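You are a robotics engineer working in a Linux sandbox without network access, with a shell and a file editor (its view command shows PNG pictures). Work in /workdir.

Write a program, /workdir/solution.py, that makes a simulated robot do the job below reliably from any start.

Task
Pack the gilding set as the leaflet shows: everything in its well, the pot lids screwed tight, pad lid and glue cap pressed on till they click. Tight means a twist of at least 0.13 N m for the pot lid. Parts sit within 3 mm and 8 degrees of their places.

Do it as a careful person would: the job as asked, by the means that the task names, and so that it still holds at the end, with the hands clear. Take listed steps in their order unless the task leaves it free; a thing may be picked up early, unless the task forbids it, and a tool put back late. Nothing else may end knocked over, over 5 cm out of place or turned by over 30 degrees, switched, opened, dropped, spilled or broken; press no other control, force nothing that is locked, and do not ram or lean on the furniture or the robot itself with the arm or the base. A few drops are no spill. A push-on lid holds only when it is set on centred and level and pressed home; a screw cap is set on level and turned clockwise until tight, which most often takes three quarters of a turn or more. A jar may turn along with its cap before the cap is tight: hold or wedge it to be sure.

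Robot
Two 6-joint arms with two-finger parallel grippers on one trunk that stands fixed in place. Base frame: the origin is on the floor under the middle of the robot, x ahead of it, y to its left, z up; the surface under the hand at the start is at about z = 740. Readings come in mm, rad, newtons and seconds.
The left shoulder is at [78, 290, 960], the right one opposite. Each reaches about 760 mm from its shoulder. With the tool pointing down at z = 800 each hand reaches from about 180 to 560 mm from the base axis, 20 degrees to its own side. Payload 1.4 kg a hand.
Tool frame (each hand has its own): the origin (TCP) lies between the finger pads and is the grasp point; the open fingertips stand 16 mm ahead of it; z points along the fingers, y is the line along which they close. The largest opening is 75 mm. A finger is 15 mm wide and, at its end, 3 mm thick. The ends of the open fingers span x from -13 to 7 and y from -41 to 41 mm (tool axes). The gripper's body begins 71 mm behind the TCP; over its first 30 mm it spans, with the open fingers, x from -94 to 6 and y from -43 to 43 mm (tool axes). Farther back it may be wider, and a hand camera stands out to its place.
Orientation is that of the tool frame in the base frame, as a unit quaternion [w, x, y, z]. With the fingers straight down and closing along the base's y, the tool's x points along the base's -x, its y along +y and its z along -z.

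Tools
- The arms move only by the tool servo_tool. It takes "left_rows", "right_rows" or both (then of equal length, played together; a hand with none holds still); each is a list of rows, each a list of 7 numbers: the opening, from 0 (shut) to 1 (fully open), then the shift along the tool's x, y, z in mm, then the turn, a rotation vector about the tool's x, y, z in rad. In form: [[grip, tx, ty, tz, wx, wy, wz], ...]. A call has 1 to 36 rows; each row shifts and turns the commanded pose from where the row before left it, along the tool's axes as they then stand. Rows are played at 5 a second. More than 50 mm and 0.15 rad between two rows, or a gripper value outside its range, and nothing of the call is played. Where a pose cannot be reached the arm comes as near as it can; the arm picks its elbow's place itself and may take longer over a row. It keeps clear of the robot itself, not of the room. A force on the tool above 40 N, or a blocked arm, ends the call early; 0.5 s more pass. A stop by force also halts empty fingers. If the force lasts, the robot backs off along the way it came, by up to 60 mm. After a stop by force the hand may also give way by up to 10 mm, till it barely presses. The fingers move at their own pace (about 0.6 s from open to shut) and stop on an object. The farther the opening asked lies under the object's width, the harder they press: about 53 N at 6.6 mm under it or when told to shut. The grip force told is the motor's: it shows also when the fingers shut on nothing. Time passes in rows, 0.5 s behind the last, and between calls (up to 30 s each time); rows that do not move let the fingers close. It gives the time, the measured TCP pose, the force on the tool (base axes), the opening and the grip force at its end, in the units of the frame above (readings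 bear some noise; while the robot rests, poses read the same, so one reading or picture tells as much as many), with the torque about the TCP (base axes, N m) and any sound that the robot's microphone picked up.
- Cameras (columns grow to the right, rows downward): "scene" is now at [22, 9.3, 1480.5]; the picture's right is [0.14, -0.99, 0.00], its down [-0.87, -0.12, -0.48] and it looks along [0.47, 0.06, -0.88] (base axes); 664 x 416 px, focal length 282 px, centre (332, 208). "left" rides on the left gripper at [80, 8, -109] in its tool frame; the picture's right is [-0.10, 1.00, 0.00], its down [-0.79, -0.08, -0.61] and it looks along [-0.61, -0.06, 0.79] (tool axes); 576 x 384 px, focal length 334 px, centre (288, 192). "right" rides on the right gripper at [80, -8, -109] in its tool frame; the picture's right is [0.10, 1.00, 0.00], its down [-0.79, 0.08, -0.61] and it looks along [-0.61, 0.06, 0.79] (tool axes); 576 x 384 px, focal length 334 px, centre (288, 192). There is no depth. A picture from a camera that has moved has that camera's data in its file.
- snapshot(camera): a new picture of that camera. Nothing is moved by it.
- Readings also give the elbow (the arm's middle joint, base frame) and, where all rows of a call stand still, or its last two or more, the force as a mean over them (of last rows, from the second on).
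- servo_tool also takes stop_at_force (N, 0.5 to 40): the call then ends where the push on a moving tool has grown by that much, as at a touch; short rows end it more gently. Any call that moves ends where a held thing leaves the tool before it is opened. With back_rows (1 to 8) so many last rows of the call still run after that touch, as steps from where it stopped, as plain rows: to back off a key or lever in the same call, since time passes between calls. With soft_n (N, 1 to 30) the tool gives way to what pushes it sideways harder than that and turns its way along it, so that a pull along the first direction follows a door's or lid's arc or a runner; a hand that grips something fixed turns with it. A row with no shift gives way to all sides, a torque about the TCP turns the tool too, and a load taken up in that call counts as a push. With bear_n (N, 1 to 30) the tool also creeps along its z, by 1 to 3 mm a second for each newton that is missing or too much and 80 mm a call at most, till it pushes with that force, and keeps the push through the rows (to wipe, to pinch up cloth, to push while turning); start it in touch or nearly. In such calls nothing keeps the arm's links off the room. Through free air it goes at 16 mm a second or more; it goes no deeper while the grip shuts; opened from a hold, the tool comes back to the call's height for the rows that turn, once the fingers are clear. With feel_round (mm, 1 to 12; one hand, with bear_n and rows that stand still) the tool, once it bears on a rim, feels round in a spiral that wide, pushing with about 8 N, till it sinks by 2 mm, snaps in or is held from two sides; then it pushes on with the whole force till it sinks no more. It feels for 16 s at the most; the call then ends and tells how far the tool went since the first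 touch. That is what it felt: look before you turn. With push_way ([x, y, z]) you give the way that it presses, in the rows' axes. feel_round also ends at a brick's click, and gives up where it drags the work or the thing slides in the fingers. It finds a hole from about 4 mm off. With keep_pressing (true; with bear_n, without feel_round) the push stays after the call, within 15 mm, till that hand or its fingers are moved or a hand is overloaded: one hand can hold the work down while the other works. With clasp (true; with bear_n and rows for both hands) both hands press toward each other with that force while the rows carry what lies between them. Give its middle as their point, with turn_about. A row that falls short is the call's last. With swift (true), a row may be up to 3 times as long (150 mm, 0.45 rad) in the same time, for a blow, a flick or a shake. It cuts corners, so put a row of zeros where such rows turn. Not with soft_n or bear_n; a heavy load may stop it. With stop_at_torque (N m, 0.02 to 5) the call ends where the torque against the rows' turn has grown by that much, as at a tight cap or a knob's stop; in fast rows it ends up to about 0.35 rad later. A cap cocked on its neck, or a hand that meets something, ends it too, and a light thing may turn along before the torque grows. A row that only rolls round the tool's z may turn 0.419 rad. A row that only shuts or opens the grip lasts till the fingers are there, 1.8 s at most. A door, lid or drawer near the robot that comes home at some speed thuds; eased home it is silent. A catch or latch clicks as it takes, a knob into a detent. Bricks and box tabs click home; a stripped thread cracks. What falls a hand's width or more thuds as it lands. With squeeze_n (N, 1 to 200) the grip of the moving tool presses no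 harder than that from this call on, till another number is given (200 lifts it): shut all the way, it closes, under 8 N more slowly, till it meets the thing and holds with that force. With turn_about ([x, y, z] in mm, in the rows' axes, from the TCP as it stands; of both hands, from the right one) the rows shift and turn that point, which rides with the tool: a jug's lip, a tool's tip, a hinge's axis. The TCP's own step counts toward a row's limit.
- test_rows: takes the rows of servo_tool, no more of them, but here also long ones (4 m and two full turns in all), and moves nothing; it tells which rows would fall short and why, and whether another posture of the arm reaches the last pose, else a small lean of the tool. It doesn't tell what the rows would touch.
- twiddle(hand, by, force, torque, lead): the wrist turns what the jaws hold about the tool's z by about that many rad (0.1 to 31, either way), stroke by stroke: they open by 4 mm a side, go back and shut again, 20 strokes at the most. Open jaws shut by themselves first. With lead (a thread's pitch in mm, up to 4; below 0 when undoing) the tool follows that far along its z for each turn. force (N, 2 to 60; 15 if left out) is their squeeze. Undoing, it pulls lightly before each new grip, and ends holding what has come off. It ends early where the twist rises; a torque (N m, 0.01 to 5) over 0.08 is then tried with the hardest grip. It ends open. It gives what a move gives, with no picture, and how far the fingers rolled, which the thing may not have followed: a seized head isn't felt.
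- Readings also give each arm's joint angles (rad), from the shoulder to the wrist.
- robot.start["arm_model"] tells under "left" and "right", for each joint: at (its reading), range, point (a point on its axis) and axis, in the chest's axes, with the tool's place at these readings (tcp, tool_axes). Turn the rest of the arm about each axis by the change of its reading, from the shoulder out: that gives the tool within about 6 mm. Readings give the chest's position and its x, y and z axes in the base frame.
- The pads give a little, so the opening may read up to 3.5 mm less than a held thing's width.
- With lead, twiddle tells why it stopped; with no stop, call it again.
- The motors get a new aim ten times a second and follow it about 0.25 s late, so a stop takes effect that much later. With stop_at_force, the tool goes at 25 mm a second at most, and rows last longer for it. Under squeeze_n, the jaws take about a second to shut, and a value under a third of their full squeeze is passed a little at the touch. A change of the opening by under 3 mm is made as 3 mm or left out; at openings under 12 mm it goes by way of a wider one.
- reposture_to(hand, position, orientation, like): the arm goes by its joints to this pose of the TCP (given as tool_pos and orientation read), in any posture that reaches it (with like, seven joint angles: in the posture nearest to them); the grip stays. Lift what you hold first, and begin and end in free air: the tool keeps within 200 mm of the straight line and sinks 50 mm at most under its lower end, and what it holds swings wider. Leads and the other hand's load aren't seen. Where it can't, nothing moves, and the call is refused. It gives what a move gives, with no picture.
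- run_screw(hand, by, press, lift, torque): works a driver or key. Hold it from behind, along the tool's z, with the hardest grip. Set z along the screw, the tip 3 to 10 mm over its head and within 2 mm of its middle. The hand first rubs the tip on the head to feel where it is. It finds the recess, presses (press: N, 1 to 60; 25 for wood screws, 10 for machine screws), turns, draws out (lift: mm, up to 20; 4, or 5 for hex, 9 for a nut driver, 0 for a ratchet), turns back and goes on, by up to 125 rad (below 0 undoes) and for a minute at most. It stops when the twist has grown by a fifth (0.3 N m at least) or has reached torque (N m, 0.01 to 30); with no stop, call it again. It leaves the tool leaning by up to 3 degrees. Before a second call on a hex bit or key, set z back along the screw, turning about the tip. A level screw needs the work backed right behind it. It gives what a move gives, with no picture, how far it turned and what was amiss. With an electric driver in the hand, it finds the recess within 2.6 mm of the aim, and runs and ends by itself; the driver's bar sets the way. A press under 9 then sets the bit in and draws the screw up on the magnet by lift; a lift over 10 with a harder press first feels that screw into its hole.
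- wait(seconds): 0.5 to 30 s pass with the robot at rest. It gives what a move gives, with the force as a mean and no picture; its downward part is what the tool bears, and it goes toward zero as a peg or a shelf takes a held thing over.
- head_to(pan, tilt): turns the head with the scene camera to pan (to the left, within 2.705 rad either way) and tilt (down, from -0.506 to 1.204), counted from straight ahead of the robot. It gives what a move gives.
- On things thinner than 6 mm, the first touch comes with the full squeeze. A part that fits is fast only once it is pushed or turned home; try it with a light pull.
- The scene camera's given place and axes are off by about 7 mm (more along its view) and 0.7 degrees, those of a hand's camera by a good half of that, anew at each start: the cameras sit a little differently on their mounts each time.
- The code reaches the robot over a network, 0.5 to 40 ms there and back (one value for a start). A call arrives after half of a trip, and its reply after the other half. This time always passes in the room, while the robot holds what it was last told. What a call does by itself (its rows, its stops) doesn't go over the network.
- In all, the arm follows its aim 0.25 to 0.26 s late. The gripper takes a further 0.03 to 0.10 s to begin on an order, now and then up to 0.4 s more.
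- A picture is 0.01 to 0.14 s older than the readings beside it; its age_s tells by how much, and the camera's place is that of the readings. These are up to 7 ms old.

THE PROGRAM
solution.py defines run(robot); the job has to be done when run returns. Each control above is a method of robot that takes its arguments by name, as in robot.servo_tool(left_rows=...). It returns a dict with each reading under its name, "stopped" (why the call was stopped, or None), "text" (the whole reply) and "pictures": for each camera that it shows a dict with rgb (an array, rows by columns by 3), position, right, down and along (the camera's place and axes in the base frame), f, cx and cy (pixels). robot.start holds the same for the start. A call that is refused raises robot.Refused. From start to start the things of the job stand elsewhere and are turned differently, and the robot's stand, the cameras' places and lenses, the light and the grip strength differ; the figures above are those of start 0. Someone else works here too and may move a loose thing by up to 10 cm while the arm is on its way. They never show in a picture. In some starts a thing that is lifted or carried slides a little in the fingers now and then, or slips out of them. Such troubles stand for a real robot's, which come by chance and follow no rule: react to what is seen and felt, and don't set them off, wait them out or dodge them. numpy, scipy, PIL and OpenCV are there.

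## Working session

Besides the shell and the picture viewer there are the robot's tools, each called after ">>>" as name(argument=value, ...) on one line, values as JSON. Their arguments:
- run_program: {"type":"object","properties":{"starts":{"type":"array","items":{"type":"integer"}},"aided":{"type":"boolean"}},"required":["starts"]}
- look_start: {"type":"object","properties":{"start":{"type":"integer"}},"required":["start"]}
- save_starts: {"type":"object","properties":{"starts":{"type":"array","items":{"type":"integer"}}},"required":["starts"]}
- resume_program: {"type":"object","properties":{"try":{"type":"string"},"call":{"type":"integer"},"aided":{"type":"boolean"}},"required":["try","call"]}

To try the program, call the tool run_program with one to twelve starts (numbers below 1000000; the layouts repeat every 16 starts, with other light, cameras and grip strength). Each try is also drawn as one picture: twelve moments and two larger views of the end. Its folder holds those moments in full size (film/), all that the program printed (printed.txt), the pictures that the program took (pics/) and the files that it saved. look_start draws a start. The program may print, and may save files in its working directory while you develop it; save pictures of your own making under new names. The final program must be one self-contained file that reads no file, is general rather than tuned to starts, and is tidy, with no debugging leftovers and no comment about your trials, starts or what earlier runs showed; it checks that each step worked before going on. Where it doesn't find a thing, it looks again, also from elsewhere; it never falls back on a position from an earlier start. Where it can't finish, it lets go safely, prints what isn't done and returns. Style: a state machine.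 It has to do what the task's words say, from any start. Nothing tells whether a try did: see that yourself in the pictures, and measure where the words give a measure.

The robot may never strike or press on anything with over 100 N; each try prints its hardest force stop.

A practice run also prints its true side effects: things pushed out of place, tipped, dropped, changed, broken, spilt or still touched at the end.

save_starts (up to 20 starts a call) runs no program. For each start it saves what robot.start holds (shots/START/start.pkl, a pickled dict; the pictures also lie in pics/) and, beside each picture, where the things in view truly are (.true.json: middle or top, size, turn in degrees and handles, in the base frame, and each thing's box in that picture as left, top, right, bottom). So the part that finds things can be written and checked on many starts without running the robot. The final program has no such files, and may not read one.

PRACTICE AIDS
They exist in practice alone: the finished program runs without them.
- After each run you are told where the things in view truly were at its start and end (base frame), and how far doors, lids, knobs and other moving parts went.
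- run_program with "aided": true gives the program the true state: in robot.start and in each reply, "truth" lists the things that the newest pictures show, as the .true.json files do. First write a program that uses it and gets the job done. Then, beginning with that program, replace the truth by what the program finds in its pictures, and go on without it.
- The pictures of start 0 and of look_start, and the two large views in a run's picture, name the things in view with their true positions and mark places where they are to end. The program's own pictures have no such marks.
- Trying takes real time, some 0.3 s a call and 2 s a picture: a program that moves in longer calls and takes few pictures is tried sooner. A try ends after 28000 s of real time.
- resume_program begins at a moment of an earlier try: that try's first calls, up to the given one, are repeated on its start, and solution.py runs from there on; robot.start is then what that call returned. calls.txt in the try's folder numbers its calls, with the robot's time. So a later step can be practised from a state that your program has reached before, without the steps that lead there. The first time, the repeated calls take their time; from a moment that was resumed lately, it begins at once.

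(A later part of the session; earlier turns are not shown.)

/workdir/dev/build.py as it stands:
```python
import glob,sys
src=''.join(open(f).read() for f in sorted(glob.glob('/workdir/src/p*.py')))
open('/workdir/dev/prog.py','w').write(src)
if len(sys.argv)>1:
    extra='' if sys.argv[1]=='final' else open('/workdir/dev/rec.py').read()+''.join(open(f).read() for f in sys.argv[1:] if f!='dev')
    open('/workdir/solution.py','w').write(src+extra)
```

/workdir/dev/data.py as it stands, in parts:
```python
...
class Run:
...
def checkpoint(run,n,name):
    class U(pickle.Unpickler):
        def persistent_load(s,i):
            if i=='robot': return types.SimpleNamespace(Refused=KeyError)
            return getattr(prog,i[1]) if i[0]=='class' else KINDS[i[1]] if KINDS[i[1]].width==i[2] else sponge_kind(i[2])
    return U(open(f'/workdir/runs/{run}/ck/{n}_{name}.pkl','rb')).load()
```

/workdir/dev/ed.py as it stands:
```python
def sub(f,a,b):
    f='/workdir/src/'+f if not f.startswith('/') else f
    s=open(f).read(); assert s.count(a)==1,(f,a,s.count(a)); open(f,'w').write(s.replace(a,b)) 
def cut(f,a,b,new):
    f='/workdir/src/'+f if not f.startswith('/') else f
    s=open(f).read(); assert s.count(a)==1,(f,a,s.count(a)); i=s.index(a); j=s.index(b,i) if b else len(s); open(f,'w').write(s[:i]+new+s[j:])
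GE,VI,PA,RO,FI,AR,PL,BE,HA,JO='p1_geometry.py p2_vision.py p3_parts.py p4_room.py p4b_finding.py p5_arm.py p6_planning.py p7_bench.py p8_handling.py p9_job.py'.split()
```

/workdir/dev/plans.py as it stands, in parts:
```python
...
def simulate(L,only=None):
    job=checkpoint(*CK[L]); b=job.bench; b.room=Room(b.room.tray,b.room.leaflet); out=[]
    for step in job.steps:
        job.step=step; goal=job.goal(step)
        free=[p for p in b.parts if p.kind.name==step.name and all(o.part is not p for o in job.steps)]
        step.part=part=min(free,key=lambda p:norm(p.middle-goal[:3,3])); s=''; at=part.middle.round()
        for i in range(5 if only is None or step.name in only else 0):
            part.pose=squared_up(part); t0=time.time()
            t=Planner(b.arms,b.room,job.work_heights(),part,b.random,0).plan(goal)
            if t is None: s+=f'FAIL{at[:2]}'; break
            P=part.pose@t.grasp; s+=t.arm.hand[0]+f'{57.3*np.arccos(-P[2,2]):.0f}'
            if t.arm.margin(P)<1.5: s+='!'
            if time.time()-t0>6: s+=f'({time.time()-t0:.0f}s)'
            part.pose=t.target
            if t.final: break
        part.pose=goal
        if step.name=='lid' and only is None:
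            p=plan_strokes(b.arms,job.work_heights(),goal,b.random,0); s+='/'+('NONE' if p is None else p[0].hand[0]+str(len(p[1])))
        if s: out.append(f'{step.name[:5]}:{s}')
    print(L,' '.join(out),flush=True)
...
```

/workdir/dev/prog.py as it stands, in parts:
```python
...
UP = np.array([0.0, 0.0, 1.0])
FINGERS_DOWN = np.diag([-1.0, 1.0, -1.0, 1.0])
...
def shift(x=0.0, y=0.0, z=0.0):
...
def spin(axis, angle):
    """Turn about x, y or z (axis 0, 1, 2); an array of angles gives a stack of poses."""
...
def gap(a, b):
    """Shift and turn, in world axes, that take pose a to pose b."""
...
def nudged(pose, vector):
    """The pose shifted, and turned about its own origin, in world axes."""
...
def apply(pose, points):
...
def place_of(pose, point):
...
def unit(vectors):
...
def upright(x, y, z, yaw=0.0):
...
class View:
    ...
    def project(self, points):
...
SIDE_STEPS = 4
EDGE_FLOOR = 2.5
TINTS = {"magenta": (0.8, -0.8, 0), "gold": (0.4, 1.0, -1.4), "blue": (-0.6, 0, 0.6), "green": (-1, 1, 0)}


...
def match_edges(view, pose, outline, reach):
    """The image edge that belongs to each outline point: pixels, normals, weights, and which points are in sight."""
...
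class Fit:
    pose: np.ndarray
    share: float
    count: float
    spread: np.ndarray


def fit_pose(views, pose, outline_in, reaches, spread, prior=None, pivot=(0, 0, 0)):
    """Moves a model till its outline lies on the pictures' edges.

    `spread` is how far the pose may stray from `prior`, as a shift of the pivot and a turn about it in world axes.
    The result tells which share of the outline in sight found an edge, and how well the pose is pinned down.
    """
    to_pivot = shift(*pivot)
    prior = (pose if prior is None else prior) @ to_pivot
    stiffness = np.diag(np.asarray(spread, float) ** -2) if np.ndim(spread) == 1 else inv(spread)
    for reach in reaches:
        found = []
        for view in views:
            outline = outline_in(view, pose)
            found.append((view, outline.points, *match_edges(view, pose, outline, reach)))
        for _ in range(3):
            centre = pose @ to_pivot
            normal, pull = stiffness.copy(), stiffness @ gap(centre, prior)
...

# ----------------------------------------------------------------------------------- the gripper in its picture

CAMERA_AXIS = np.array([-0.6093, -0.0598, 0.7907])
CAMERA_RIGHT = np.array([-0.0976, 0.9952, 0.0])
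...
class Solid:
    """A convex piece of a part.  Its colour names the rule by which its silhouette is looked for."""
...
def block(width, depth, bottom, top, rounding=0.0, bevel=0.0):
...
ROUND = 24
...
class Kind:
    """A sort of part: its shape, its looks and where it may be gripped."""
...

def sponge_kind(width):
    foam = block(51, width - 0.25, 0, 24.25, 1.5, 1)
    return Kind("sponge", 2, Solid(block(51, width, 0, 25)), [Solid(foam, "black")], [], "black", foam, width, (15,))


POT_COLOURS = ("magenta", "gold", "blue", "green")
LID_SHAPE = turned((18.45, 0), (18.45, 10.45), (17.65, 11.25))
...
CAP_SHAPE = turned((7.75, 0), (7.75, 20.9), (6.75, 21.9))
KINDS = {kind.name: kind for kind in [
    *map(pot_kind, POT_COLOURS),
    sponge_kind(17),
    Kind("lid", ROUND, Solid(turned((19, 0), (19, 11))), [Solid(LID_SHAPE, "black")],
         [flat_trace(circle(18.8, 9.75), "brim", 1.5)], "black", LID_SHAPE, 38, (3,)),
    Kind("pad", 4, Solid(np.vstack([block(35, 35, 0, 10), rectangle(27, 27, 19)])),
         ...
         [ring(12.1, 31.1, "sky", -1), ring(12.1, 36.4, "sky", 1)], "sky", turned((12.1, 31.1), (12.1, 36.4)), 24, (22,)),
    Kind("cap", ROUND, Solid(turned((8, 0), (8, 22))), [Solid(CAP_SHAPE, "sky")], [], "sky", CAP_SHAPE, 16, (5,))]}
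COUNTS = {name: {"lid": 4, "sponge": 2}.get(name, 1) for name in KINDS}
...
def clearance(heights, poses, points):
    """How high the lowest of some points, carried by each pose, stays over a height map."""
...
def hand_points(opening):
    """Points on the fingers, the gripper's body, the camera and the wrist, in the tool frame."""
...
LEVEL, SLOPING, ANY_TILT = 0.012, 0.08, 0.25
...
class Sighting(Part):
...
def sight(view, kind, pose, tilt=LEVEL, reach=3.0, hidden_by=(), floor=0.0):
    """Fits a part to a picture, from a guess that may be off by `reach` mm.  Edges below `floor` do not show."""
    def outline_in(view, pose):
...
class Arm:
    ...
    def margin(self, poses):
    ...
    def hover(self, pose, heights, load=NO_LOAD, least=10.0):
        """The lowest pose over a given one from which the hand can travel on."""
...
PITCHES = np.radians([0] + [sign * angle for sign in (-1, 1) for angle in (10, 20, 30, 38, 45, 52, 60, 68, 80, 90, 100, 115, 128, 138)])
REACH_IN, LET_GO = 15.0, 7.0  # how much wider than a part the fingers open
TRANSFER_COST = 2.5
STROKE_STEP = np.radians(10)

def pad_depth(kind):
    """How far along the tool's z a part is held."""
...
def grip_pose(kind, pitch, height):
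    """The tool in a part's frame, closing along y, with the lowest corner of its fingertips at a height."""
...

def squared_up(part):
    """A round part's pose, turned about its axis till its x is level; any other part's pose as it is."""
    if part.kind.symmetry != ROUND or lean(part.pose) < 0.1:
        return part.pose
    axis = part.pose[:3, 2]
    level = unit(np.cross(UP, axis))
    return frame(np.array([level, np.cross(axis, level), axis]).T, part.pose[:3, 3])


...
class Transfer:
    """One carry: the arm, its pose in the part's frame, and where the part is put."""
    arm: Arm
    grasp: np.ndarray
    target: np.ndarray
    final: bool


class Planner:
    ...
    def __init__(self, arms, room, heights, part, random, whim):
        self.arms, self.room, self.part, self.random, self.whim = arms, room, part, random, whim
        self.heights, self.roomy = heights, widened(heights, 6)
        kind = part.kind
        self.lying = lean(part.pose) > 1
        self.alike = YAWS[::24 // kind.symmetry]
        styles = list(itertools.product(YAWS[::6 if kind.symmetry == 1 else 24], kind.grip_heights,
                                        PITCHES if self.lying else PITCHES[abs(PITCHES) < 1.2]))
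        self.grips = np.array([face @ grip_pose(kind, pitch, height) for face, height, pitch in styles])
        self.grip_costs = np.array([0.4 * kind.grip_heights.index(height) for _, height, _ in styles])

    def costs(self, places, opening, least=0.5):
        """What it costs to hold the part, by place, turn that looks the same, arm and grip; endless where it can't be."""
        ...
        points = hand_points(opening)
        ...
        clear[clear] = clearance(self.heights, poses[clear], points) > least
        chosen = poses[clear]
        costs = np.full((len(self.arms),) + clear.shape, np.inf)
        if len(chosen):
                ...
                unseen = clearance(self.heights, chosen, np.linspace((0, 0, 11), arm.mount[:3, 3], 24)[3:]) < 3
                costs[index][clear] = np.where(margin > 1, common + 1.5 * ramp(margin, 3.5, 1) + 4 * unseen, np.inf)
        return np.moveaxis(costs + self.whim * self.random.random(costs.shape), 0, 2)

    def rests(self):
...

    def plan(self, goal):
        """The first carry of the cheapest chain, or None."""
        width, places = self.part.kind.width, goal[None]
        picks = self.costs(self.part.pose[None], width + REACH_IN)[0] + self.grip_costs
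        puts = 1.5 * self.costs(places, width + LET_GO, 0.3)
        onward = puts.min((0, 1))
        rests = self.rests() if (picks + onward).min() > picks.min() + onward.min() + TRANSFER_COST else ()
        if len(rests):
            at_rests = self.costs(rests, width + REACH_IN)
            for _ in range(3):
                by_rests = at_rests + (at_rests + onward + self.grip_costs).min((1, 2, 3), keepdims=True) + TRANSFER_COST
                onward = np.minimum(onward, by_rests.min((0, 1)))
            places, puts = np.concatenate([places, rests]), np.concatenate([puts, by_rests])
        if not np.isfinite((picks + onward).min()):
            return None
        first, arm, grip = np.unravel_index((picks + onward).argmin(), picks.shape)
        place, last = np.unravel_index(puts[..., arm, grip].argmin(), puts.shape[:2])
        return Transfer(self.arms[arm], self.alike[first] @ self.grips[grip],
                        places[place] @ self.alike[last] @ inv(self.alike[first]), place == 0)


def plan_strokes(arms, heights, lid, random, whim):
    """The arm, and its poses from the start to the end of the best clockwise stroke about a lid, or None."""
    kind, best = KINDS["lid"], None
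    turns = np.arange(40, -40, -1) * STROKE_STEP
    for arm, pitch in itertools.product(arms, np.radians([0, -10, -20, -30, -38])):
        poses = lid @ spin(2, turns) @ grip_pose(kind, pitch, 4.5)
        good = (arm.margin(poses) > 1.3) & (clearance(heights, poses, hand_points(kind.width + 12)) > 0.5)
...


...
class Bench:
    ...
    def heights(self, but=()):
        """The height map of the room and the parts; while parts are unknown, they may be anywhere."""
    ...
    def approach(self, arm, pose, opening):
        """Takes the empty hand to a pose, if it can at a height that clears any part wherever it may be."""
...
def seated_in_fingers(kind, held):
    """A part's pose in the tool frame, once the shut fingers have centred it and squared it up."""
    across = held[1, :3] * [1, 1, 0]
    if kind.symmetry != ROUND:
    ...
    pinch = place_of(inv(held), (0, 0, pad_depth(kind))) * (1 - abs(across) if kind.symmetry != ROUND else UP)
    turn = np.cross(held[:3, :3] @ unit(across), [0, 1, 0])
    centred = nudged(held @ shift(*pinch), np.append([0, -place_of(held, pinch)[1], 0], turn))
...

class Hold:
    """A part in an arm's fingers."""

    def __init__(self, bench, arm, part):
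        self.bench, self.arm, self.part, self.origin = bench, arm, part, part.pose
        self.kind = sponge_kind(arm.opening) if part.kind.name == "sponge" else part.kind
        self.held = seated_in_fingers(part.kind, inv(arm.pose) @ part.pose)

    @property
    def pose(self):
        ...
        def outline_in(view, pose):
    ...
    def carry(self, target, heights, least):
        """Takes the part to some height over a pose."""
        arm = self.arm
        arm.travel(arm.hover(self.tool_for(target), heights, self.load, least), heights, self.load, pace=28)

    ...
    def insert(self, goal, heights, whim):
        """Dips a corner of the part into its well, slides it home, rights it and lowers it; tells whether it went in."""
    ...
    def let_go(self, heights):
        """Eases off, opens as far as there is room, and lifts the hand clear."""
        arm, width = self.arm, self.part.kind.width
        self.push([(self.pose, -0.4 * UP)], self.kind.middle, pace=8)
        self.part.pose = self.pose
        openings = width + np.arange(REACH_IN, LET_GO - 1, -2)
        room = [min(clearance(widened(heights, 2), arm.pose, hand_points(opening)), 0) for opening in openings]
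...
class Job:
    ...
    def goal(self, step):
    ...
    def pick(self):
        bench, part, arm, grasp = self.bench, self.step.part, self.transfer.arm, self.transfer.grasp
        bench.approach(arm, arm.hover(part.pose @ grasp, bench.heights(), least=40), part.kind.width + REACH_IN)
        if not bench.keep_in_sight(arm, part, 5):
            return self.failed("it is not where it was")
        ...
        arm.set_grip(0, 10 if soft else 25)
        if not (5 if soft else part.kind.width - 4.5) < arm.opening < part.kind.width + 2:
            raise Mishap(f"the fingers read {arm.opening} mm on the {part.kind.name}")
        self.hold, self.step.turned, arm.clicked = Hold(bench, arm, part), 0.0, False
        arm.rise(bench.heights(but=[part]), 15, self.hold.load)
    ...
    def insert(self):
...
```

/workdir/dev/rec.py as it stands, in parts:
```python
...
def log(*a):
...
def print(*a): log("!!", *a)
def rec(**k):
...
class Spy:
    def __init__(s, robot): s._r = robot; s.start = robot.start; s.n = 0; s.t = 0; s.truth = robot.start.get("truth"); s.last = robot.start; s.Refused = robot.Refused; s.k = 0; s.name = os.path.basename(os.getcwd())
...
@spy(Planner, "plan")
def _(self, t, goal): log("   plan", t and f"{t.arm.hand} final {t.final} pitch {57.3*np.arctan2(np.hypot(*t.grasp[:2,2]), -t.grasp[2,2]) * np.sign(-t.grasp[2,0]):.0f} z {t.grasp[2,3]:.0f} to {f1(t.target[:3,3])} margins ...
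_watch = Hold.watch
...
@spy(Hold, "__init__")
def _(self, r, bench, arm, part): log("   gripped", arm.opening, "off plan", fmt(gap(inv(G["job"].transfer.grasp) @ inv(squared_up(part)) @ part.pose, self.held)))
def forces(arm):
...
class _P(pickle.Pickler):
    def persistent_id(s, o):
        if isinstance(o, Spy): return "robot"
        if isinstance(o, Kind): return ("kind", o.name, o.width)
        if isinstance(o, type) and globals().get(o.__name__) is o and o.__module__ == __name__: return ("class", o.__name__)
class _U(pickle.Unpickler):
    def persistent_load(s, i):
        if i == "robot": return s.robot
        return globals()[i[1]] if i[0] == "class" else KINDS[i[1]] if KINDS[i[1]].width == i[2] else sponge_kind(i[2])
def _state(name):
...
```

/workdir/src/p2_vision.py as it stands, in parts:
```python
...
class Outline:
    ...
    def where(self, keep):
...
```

```bash
cd /workdir/dev; cat > /tmp/e.py <<'E'
from ed import *
# planner with makeshift grips
sub(PL,"TRANSFER_COST = 2.5\n","TRANSFER_COST, MAKESHIFT_COST = 2.5, 4.0\nSKEW, SKEW_OPENING = np.radians(25), 6.0\n")
sub(PL,'''def squared_up(part):''','''def lengthwise_grips(kind):
    """Makeshift grips on the two ends of a sponge or the cap."""
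    turns = {"sponge": spin(2, np.pi / 2) @ spin(1, PITCHES),
             "cap": spin(0, np.pi * np.array([0.5, 0.5, -0.5, -0.5])) @ spin(1, np.radians([0, 7.5, 0, 7.5]))}
    return shift(*kind.middle) @ turns.get(kind.name, np.zeros((0, 4, 4))) @ FINGERS_DOWN @ shift(z=-13)


def squared_up(part):''')
sub(PL,'''    """One carry: the arm, its pose in the part's frame, and where the part is put."""
    arm: Arm
    grasp: np.ndarray
''','''    """One carry: the arm, its pose in the part's frame, its opening on the part and before, and where the part is put."""
    arm: Arm
    grasp: np.ndarray
    width: float
    opening: float
''')
cut(PL,"        self.grips = np.array([face","        chosen = poses[clear]",'''        ends = lengthwise_grips(kind)
        self.grips = np.array([*(face @ grip_pose(kind, pitch, height) for face, height, pitch in styles), *ends])
        self.makeshift = np.arange(len(self.grips)) >= len(styles)
        self.widths = np.where(self.makeshift, kind.size.max(), kind.width)
        self.grip_costs = np.array([0.4 * kind.grip_heights.index(height) for _, height, _ in styles] + [MAKESHIFT_COST] * len(ends))

    def costs(self, places, spare, least=0.5):
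        """What it costs to hold the part, by place, turn that looks the same, arm and grip; endless where it can't be."""
        poses = places[:, None, None] @ self.alike[:, None] @ self.grips
        costs = np.empty((len(self.arms),) + poses.shape[:3])
        for width in set(self.widths):
            costs[..., self.widths == width] = self.pose_costs(poses[:, :, self.widths == width], width + spare, least)
        return np.moveaxis(costs + self.whim * self.random.random(costs.shape), 0, 2)

    def pose_costs(self, poses, opening, least):
        points = hand_points(opening)
        clear = (poses[..., 2, 2] < -0.3) & (abs(poses[..., 2, 1]) < 0.6)
        clear[clear] = clearance(self.heights, poses[clear], points) > least
''')
sub(PL,'''+ 4 * unseen, np.inf)
        return np.moveaxis(costs + self.whim * self.random.random(costs.shape), 0, 2)
''','''+ 4 * unseen, np.inf)
        return costs
''')
cut(PL,"    def plan(self, goal):","def plan_strokes",'''    def plan(self, goal):
        """The first carry of the cheapest chain, or None.  Makeshift grips, the askew ones too, serve only to reach a rest."""
        part, places = self.part, goal[None]
        starts = np.array([shift(*part.middle) @ spin(2, skew) @ shift(*-part.middle) @ part.pose for skew in (0, SKEW, -SKEW)])
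        picks = np.concatenate([self.costs(starts[:1], REACH_IN), self.costs(starts[1:], REACH_IN + SKEW_OPENING) + MAKESHIFT_COST])
        picks += self.grip_costs
        puts = np.where(self.makeshift, np.inf, 1.5 * self.costs(places, LET_GO, 0.3))
        direct, by_rest = puts.min((0, 1)), np.full(puts.shape[2:], np.inf)
        rests = self.rests() if (picks[0] + direct).min() >= picks.min() + direct.min() + TRANSFER_COST else ()
        if len(rests):
            at_rests = self.costs(rests, REACH_IN)
            for _ in range(3):
                onward = (at_rests + np.minimum(direct, by_rest) + self.grip_costs).min((1, 2, 3), keepdims=True)
                by_rest = (at_rests + onward + TRANSFER_COST).min((0, 1))
            places, puts = np.concatenate([places, rests]), np.concatenate([puts, at_rests + onward + TRANSFER_COST])
        totals = picks + np.array([np.minimum(direct, by_rest), by_rest, by_rest])[:, None]
        if not np.isfinite(totals.min()):
            return None
        start, first, arm, grip = np.unravel_index(totals.argmin(), totals.shape)
        puts[0] += np.inf if start else 0
        place, last = np.unravel_index(puts[..., arm, grip].argmin(), puts.shape[:2])
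        return Transfer(self.arms[arm], inv(part.pose) @ starts[start] @ self.alike[first] @ self.grips[grip],
                        self.widths[grip], self.widths[grip] + REACH_IN + (SKEW_OPENING if start else 0),
                        places[place] @ self.alike[last] @ inv(self.alike[first]), place == 0)


''')
sub(PA,'''"sky", CAP_SHAPE, 16, (5,))''','''"sky", CAP_SHAPE, 16, (5, 12))''')
cut(PA,"def sponge_kind(width):","POT_COLOURS",'''def sponge_kind(length=51, width=17):
    foam = block(length, width - 0.25, 0, 24.25, 1.5, 1)
    return Kind("sponge", 2, Solid(block(length, width, 0, 25)), [Solid(foam, "black")], [], "black", foam, width, (15,))


''')
sub(PA,"sponge_kind(17),","sponge_kind(),")
cut(HA,'''    across = held[1, :3] * [1, 1, 0]''',"    turn = np.cross(",'''    across, pinch = held[1, :3], place_of(inv(held), (0, 0, pad_depth(kind)))
    if kind.symmetry == ROUND and abs(across[2]) < 0.7:
        across, pinch = across * [1, 1, 0], pinch * UP
    else:
        across = np.sign(across) * (abs(across) == abs(across).max())
        pinch = np.where(across, kind.middle, pinch)
''')
cut(HA,"    def __init__(self, bench, arm, part):","        self.held = seated",'''    def __init__(self, bench, arm, part, width):
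        self.bench, self.arm, self.part, self.width, self.origin = bench, arm, part, width, part.pose
        self.kind = part.kind
        if part.kind.name == "sponge":
            self.kind = sponge_kind(**{"width" if width == part.kind.width else "length": arm.opening})
''')
sub(HA,"        arm, width = self.arm, self.part.kind.width\n","        arm = self.arm\n")
sub(HA,"openings = width + np","openings = self.width + np")
sub(JO,'''        bench, part, arm, grasp = self.bench, self.step.part, self.transfer.arm, self.transfer.grasp
        bench.approach(arm, arm.hover(part.pose @ grasp, bench.heights(), least=40), part.kind.width + REACH_IN)
''','''        bench, part, arm, grasp, width = self.bench, self.step.part, self.transfer.arm, self.transfer.grasp, self.transfer.width
        bench.approach(arm, arm.hover(part.pose @ grasp, bench.heights(), least=40), self.transfer.opening)
''')
sub(JO,"(5 if soft else part.kind.width - 4.5) < arm.opening < part.kind.width + 2:","(0.3 * width if soft else width - 4.5) < arm.opening < width + 2:")
sub(JO,"Hold(bench, arm, part)","Hold(bench, arm, part, width)")
R='/workdir/dev/rec.py'
sub(R,"def _(self, r, bench, arm, part): log(","def _(self, r, bench, arm, part, width): log(")
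sub(R,'return ("kind", o.name, o.width)','return ("kind", o.name, o.width, o.size[0])')
sub(R,"KINDS[i[1]] if KINDS[i[1]].width == i[2] else sponge_kind(i[2])",'KINDS[i[1]] if i[1] != "sponge" or i[2:] in ((17,), (17, 51)) else sponge_kind(i[3] if len(i) > 3 else 51, i[2])')
sub(R,'final {t.final} pitch','final {t.final} w {t.width:.0f}/{t.opening:.0f} pitch')
sub('/workdir/dev/data.py',"KINDS[i[1]] if KINDS[i[1]].width==i[2] else sponge_kind(i[2])",'KINDS[i[1]] if i[1] != "sponge" or i[2:] in ((17,), (17, 51)) else sponge_kind(i[3] if len(i) > 3 else 51, i[2])')
sub('/workdir/dev/plans.py',"            if t.arm.margin(P)<1.5","            if t.width!=part.kind.width: s+='E'\n            if t.opening>t.width+15: s+='S'\n            if t.arm.margin(P)<1.5")
E
./py /tmp/e.py; python build.py; grep -n "sponge_kind" *.py | grep -v "^prog\|^data\|^rec" | cut -c1-100; export OMP_NUM_THREADS=1 OPENBLAS_NUM_THREADS=1; (time ./py plans.py 0,1,3,4,5,6,7 cap sponge dropper) > /tmp/p1.txt 2>&1 & ./py plans.py 9,10,11,12,13,14,15 cap sponge dropper > /tmp/p2.txt 2>&1; wait; cat /tmp/p1.txt /tmp/p2.txt | cut -c1-400
```

```text
fv.py:8:    f=[f for f in R.fits if f['n']==n][-1]; k=KINDS[f['name']]; k=k if k.width==f['width'] e
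0 spong:r20l0 spong:r0l0 dropp:r10 cap:r10l52
1 spong:l30 spong:r30 dropp:r38l38 cap:r38Sr38
3 spong:r0l0 spong:r30 dropp:r38l38 cap:l52
4 spong:r20l0 spong:l10 dropp:r19 cap:r44
5 spong:r45El0 spong:r0l0 dropp:l38 cap:r52
6 spong:l30 spong:r0l10 dropp:l20 cap:r0r52
7 spong:r0l0 spong:r0l0 dropp:r45 cap:r48Sl52

real	0m32.315s
user	0m26.036s
sys	0m4.468s
9 spong:l52 spong:r1l10 dropp:r45 cap:r45
10 spong:l10 spong:r1l10 dropp:r37r38 cap:r52
11 spong:l0 spong:l30 dropp:l30 cap:l45
12 spong:r52 spong:r38 dropp:l44 cap:r52
13 spong:r0l10 spong:r0l10 dropp:r20 cap:r45
14 spong:r30 spong:r1l10 dropp:l19 cap:l45
15 spong:l10 spong:r20 dropp:r0 cap:r10r52
```

```bash
cd /workdir/dev; cp prog.py /tmp/prog_old.py; cat > /tmp/e.py <<'E'
from ed import *
sub(HA,"self.bench, self.arm, self.part, self.width, self.origin = bench, arm, part, width, part.pose\n        self.kind = part.kind\n","self.bench, self.arm, self.part, self.kind, self.width = bench, arm, part, part.kind, width\n")
sub(HA,"inv(arm.pose) @ part.pose)\n","inv(arm.pose) @ part.pose)\n        self.origin = self.pose\n")
# common swell of the edges
cut(VI,"    stiffness = np.diag(np.asarray(spread","def ___" if 0 else "\n\n# ----------------------------------------------------------------------------------- the gripper",'''    stiffness, swell = np.eye(7) / EDGE_SWELL ** 2, 0.0
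    stiffness[:6, :6] = np.diag(np.asarray(spread, float) ** -2) if np.ndim(spread) == 1 else inv(spread)
    for reach in reaches:
        found = []
        for view in views:
            outline = outline_in(view, pose)
            found.append((view, outline.points, *match_edges(view, pose, outline, reach)))
        for _ in range(3):
            centre = pose @ to_pivot
            normal, pull = stiffness.copy(), stiffness @ np.append(gap(centre, prior), -swell)
            agreeing = in_sight = 0
            for view, points, targets, normals, weights, seen in found:
                world = apply(pose, points)
                local = (world - view.pose[:3, 3]) @ view.pose[:3, :3]
                depth = np.maximum(local[:, 2:], 5)
                misfit = ((targets - view.project(world)) * normals).sum(1) - swell
                slope = np.hstack([normals, -(normals * local[:, :2]).sum(1, keepdims=True) / depth]) * view.focal / depth
                slope = slope @ view.pose[:3, :3].T
                jacobian = np.hstack([slope, np.cross(world - centre[:3, 3], slope), np.ones_like(depth)])
                scale = max(0.45, reach / 4)
                trust = weights / (1 + (misfit / scale) ** 2) / (1.6 * scale) ** 2
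                normal += jacobian.T @ (jacobian * trust[:, None])
                pull += jacobian.T @ (misfit * trust)
                agreeing += (weights * (abs(misfit) < 1.0)).sum()
                in_sight += seen.sum()
            step = np.linalg.solve(normal, pull)
            pose, swell = nudged(centre, step[:6]) @ inv(to_pivot), swell + step[6]
    return Fit(pose, agreeing / max(in_sight, 1), agreeing)
''')
sub(VI,"    count: float\n    spread: np.ndarray\n","    count: float\n")
sub(VI,"found an edge, and how well the pose is pinned down.","found an edge, and how many of its points did.")
sub(VI,"EDGE_FLOOR = 2.5\n","EDGE_FLOOR = 2.5\nEDGE_SWELL = 0.2  # pixels by which blur and glare may push all edges of a thing out or in\n")
E
./py /tmp/e.py; python build.py; cat > evfit.py <<'E'
"""re-fit recorded sightings from the recorded pose, old against new code"""
import sys; sys.path.insert(0,'/tmp')
from data import *
import prog_old, os
NAMES={'pot lid':'lid','set sponge':'sponge','felt glue pad':'pad','glue pad lid':'pad lid','new star stamp':'star','new heart stamp':'heart','stubby dusting brush':'brush','tacky glue dropper':'dropper','dropper cap':'cap',**{f'{c} flake pot':f'{c} pot' for c in('magenta','gold','blue','green')}}
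def cases(runs,tags):
    for run in runs:
        R=Run(run); tray=R.room.tray; W=tray@inv(upright(*np.round((tray[:2,3]-[32,0])/50)*50+[32,0],768,-np.pi/2))
        for f in R.fits:
            if f['tag'] not in tags: continue
            k=KINDS[f['name']]; m=place_of(f['pose'],k.middle)
            c=[t for t in R.pics[f['n']]['truth'] or [] if NAMES.get(t['name'])==f['name'] and norm(place_of(W,t['centre'])-m)<15]
            if c: yield R,f,place_of(W,c[0]['centre']),c[0]
if __name__=='__main__':
    import collections
    E=collections.defaultdict(list)
    for R,f,true,t in cases(['024_start17','026_start19','026_start33']+[os.path.basename(r) for r in glob.glob('/workdir/runs/028*')],('again','keep')):
        v=R.view(f['n']); k=KINDS[f['name']]; pose=shift(*true-place_of(f['pose'],k.middle))@f['pose']; ray=unit(true-v.pose[:3,3]); row=[]
        for sw in (1e-3,.1,.2,.35):
            prog.EDGE_SWELL=sw; s=sight(v,k,pose,SLOPING); e=s.middle-true; row+=[e@ray,s.rating]
        E[f['name']].append(row)
    for k,v in E.items(): v=np.array(v); print(f'{k:12}',len(v),'depth mean',v[:,::2].mean(0),'sd',v[:,::2].std(0),'rating',v[:,1::2].mean(0))
E
./py evfit.py
```

```text
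magenta pot  18 depth mean [0.98 0.9  0.68 0.37] sd [2.06 1.96 1.69 1.38] rating [0.97 0.98 0.98 0.98]
gold pot     9 depth mean [1.27 1.2  0.96 0.74] sd [1.47 1.45 1.27 1.26] rating [1.07 1.07 1.07 1.07]
blue pot     13 depth mean [1.63 1.52 1.28 0.93] sd [2.62 2.36 1.94 1.68] rating [0.98 0.98 0.98 0.99]
green pot    22 depth mean [2.22 2.01 1.54 0.94] sd [1.19 1.1  1.03 1.06] rating [1.02 1.01 1.01 1.01]
lid          109 depth mean [0.53 0.51 0.42 0.27] sd [1.61 1.55 1.41 1.13] rating [0.82 0.83 0.82 0.83]
pad          10 depth mean [-0.54 -0.54 -0.54 -0.54] sd [0.91 0.87 0.84 0.94] rating [0.91 0.91 0.91 0.91]
sponge       22 depth mean [-1.47 -1.45 -1.39 -1.31] sd [1.83 1.8  1.72 1.7 ] rating [1.04 1.04 1.04 1.04]
pad lid      6 depth mean [-1.25 -1.19 -1.03 -0.75] sd [2.03 1.98 1.85 1.67] rating [1.08 1.08 1.08 1.08]
star         6 depth mean [-0.43 -0.32 -0.09  0.16] sd [1.1  1.12 1.15 1.2 ] rating [0.96 0.96 0.97 0.96]
heart        9 depth mean [-0.58 -0.54 -0.49 -0.43] sd [0.92 0.94 1.   1.07] rating [1.07 1.06 1.07 1.06]
brush        9 depth mean [0.4  0.51 0.65 0.82] sd [1.25 1.25 1.37 1.55] rating [1.11 1.11 1.11 1.12]
dropper      13 depth mean [-0.85 -1.   -1.09 -1.08] sd [2.01 1.92 1.86 1.8 ] rating [1.04 1.05 1.06 1.06]
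cap          4 depth mean [-2.12 -1.95 -1.64 -1.2 ] sd [1.71 1.58 1.36 1.11] rating [0.96 0.97 0.96 0.96]
```

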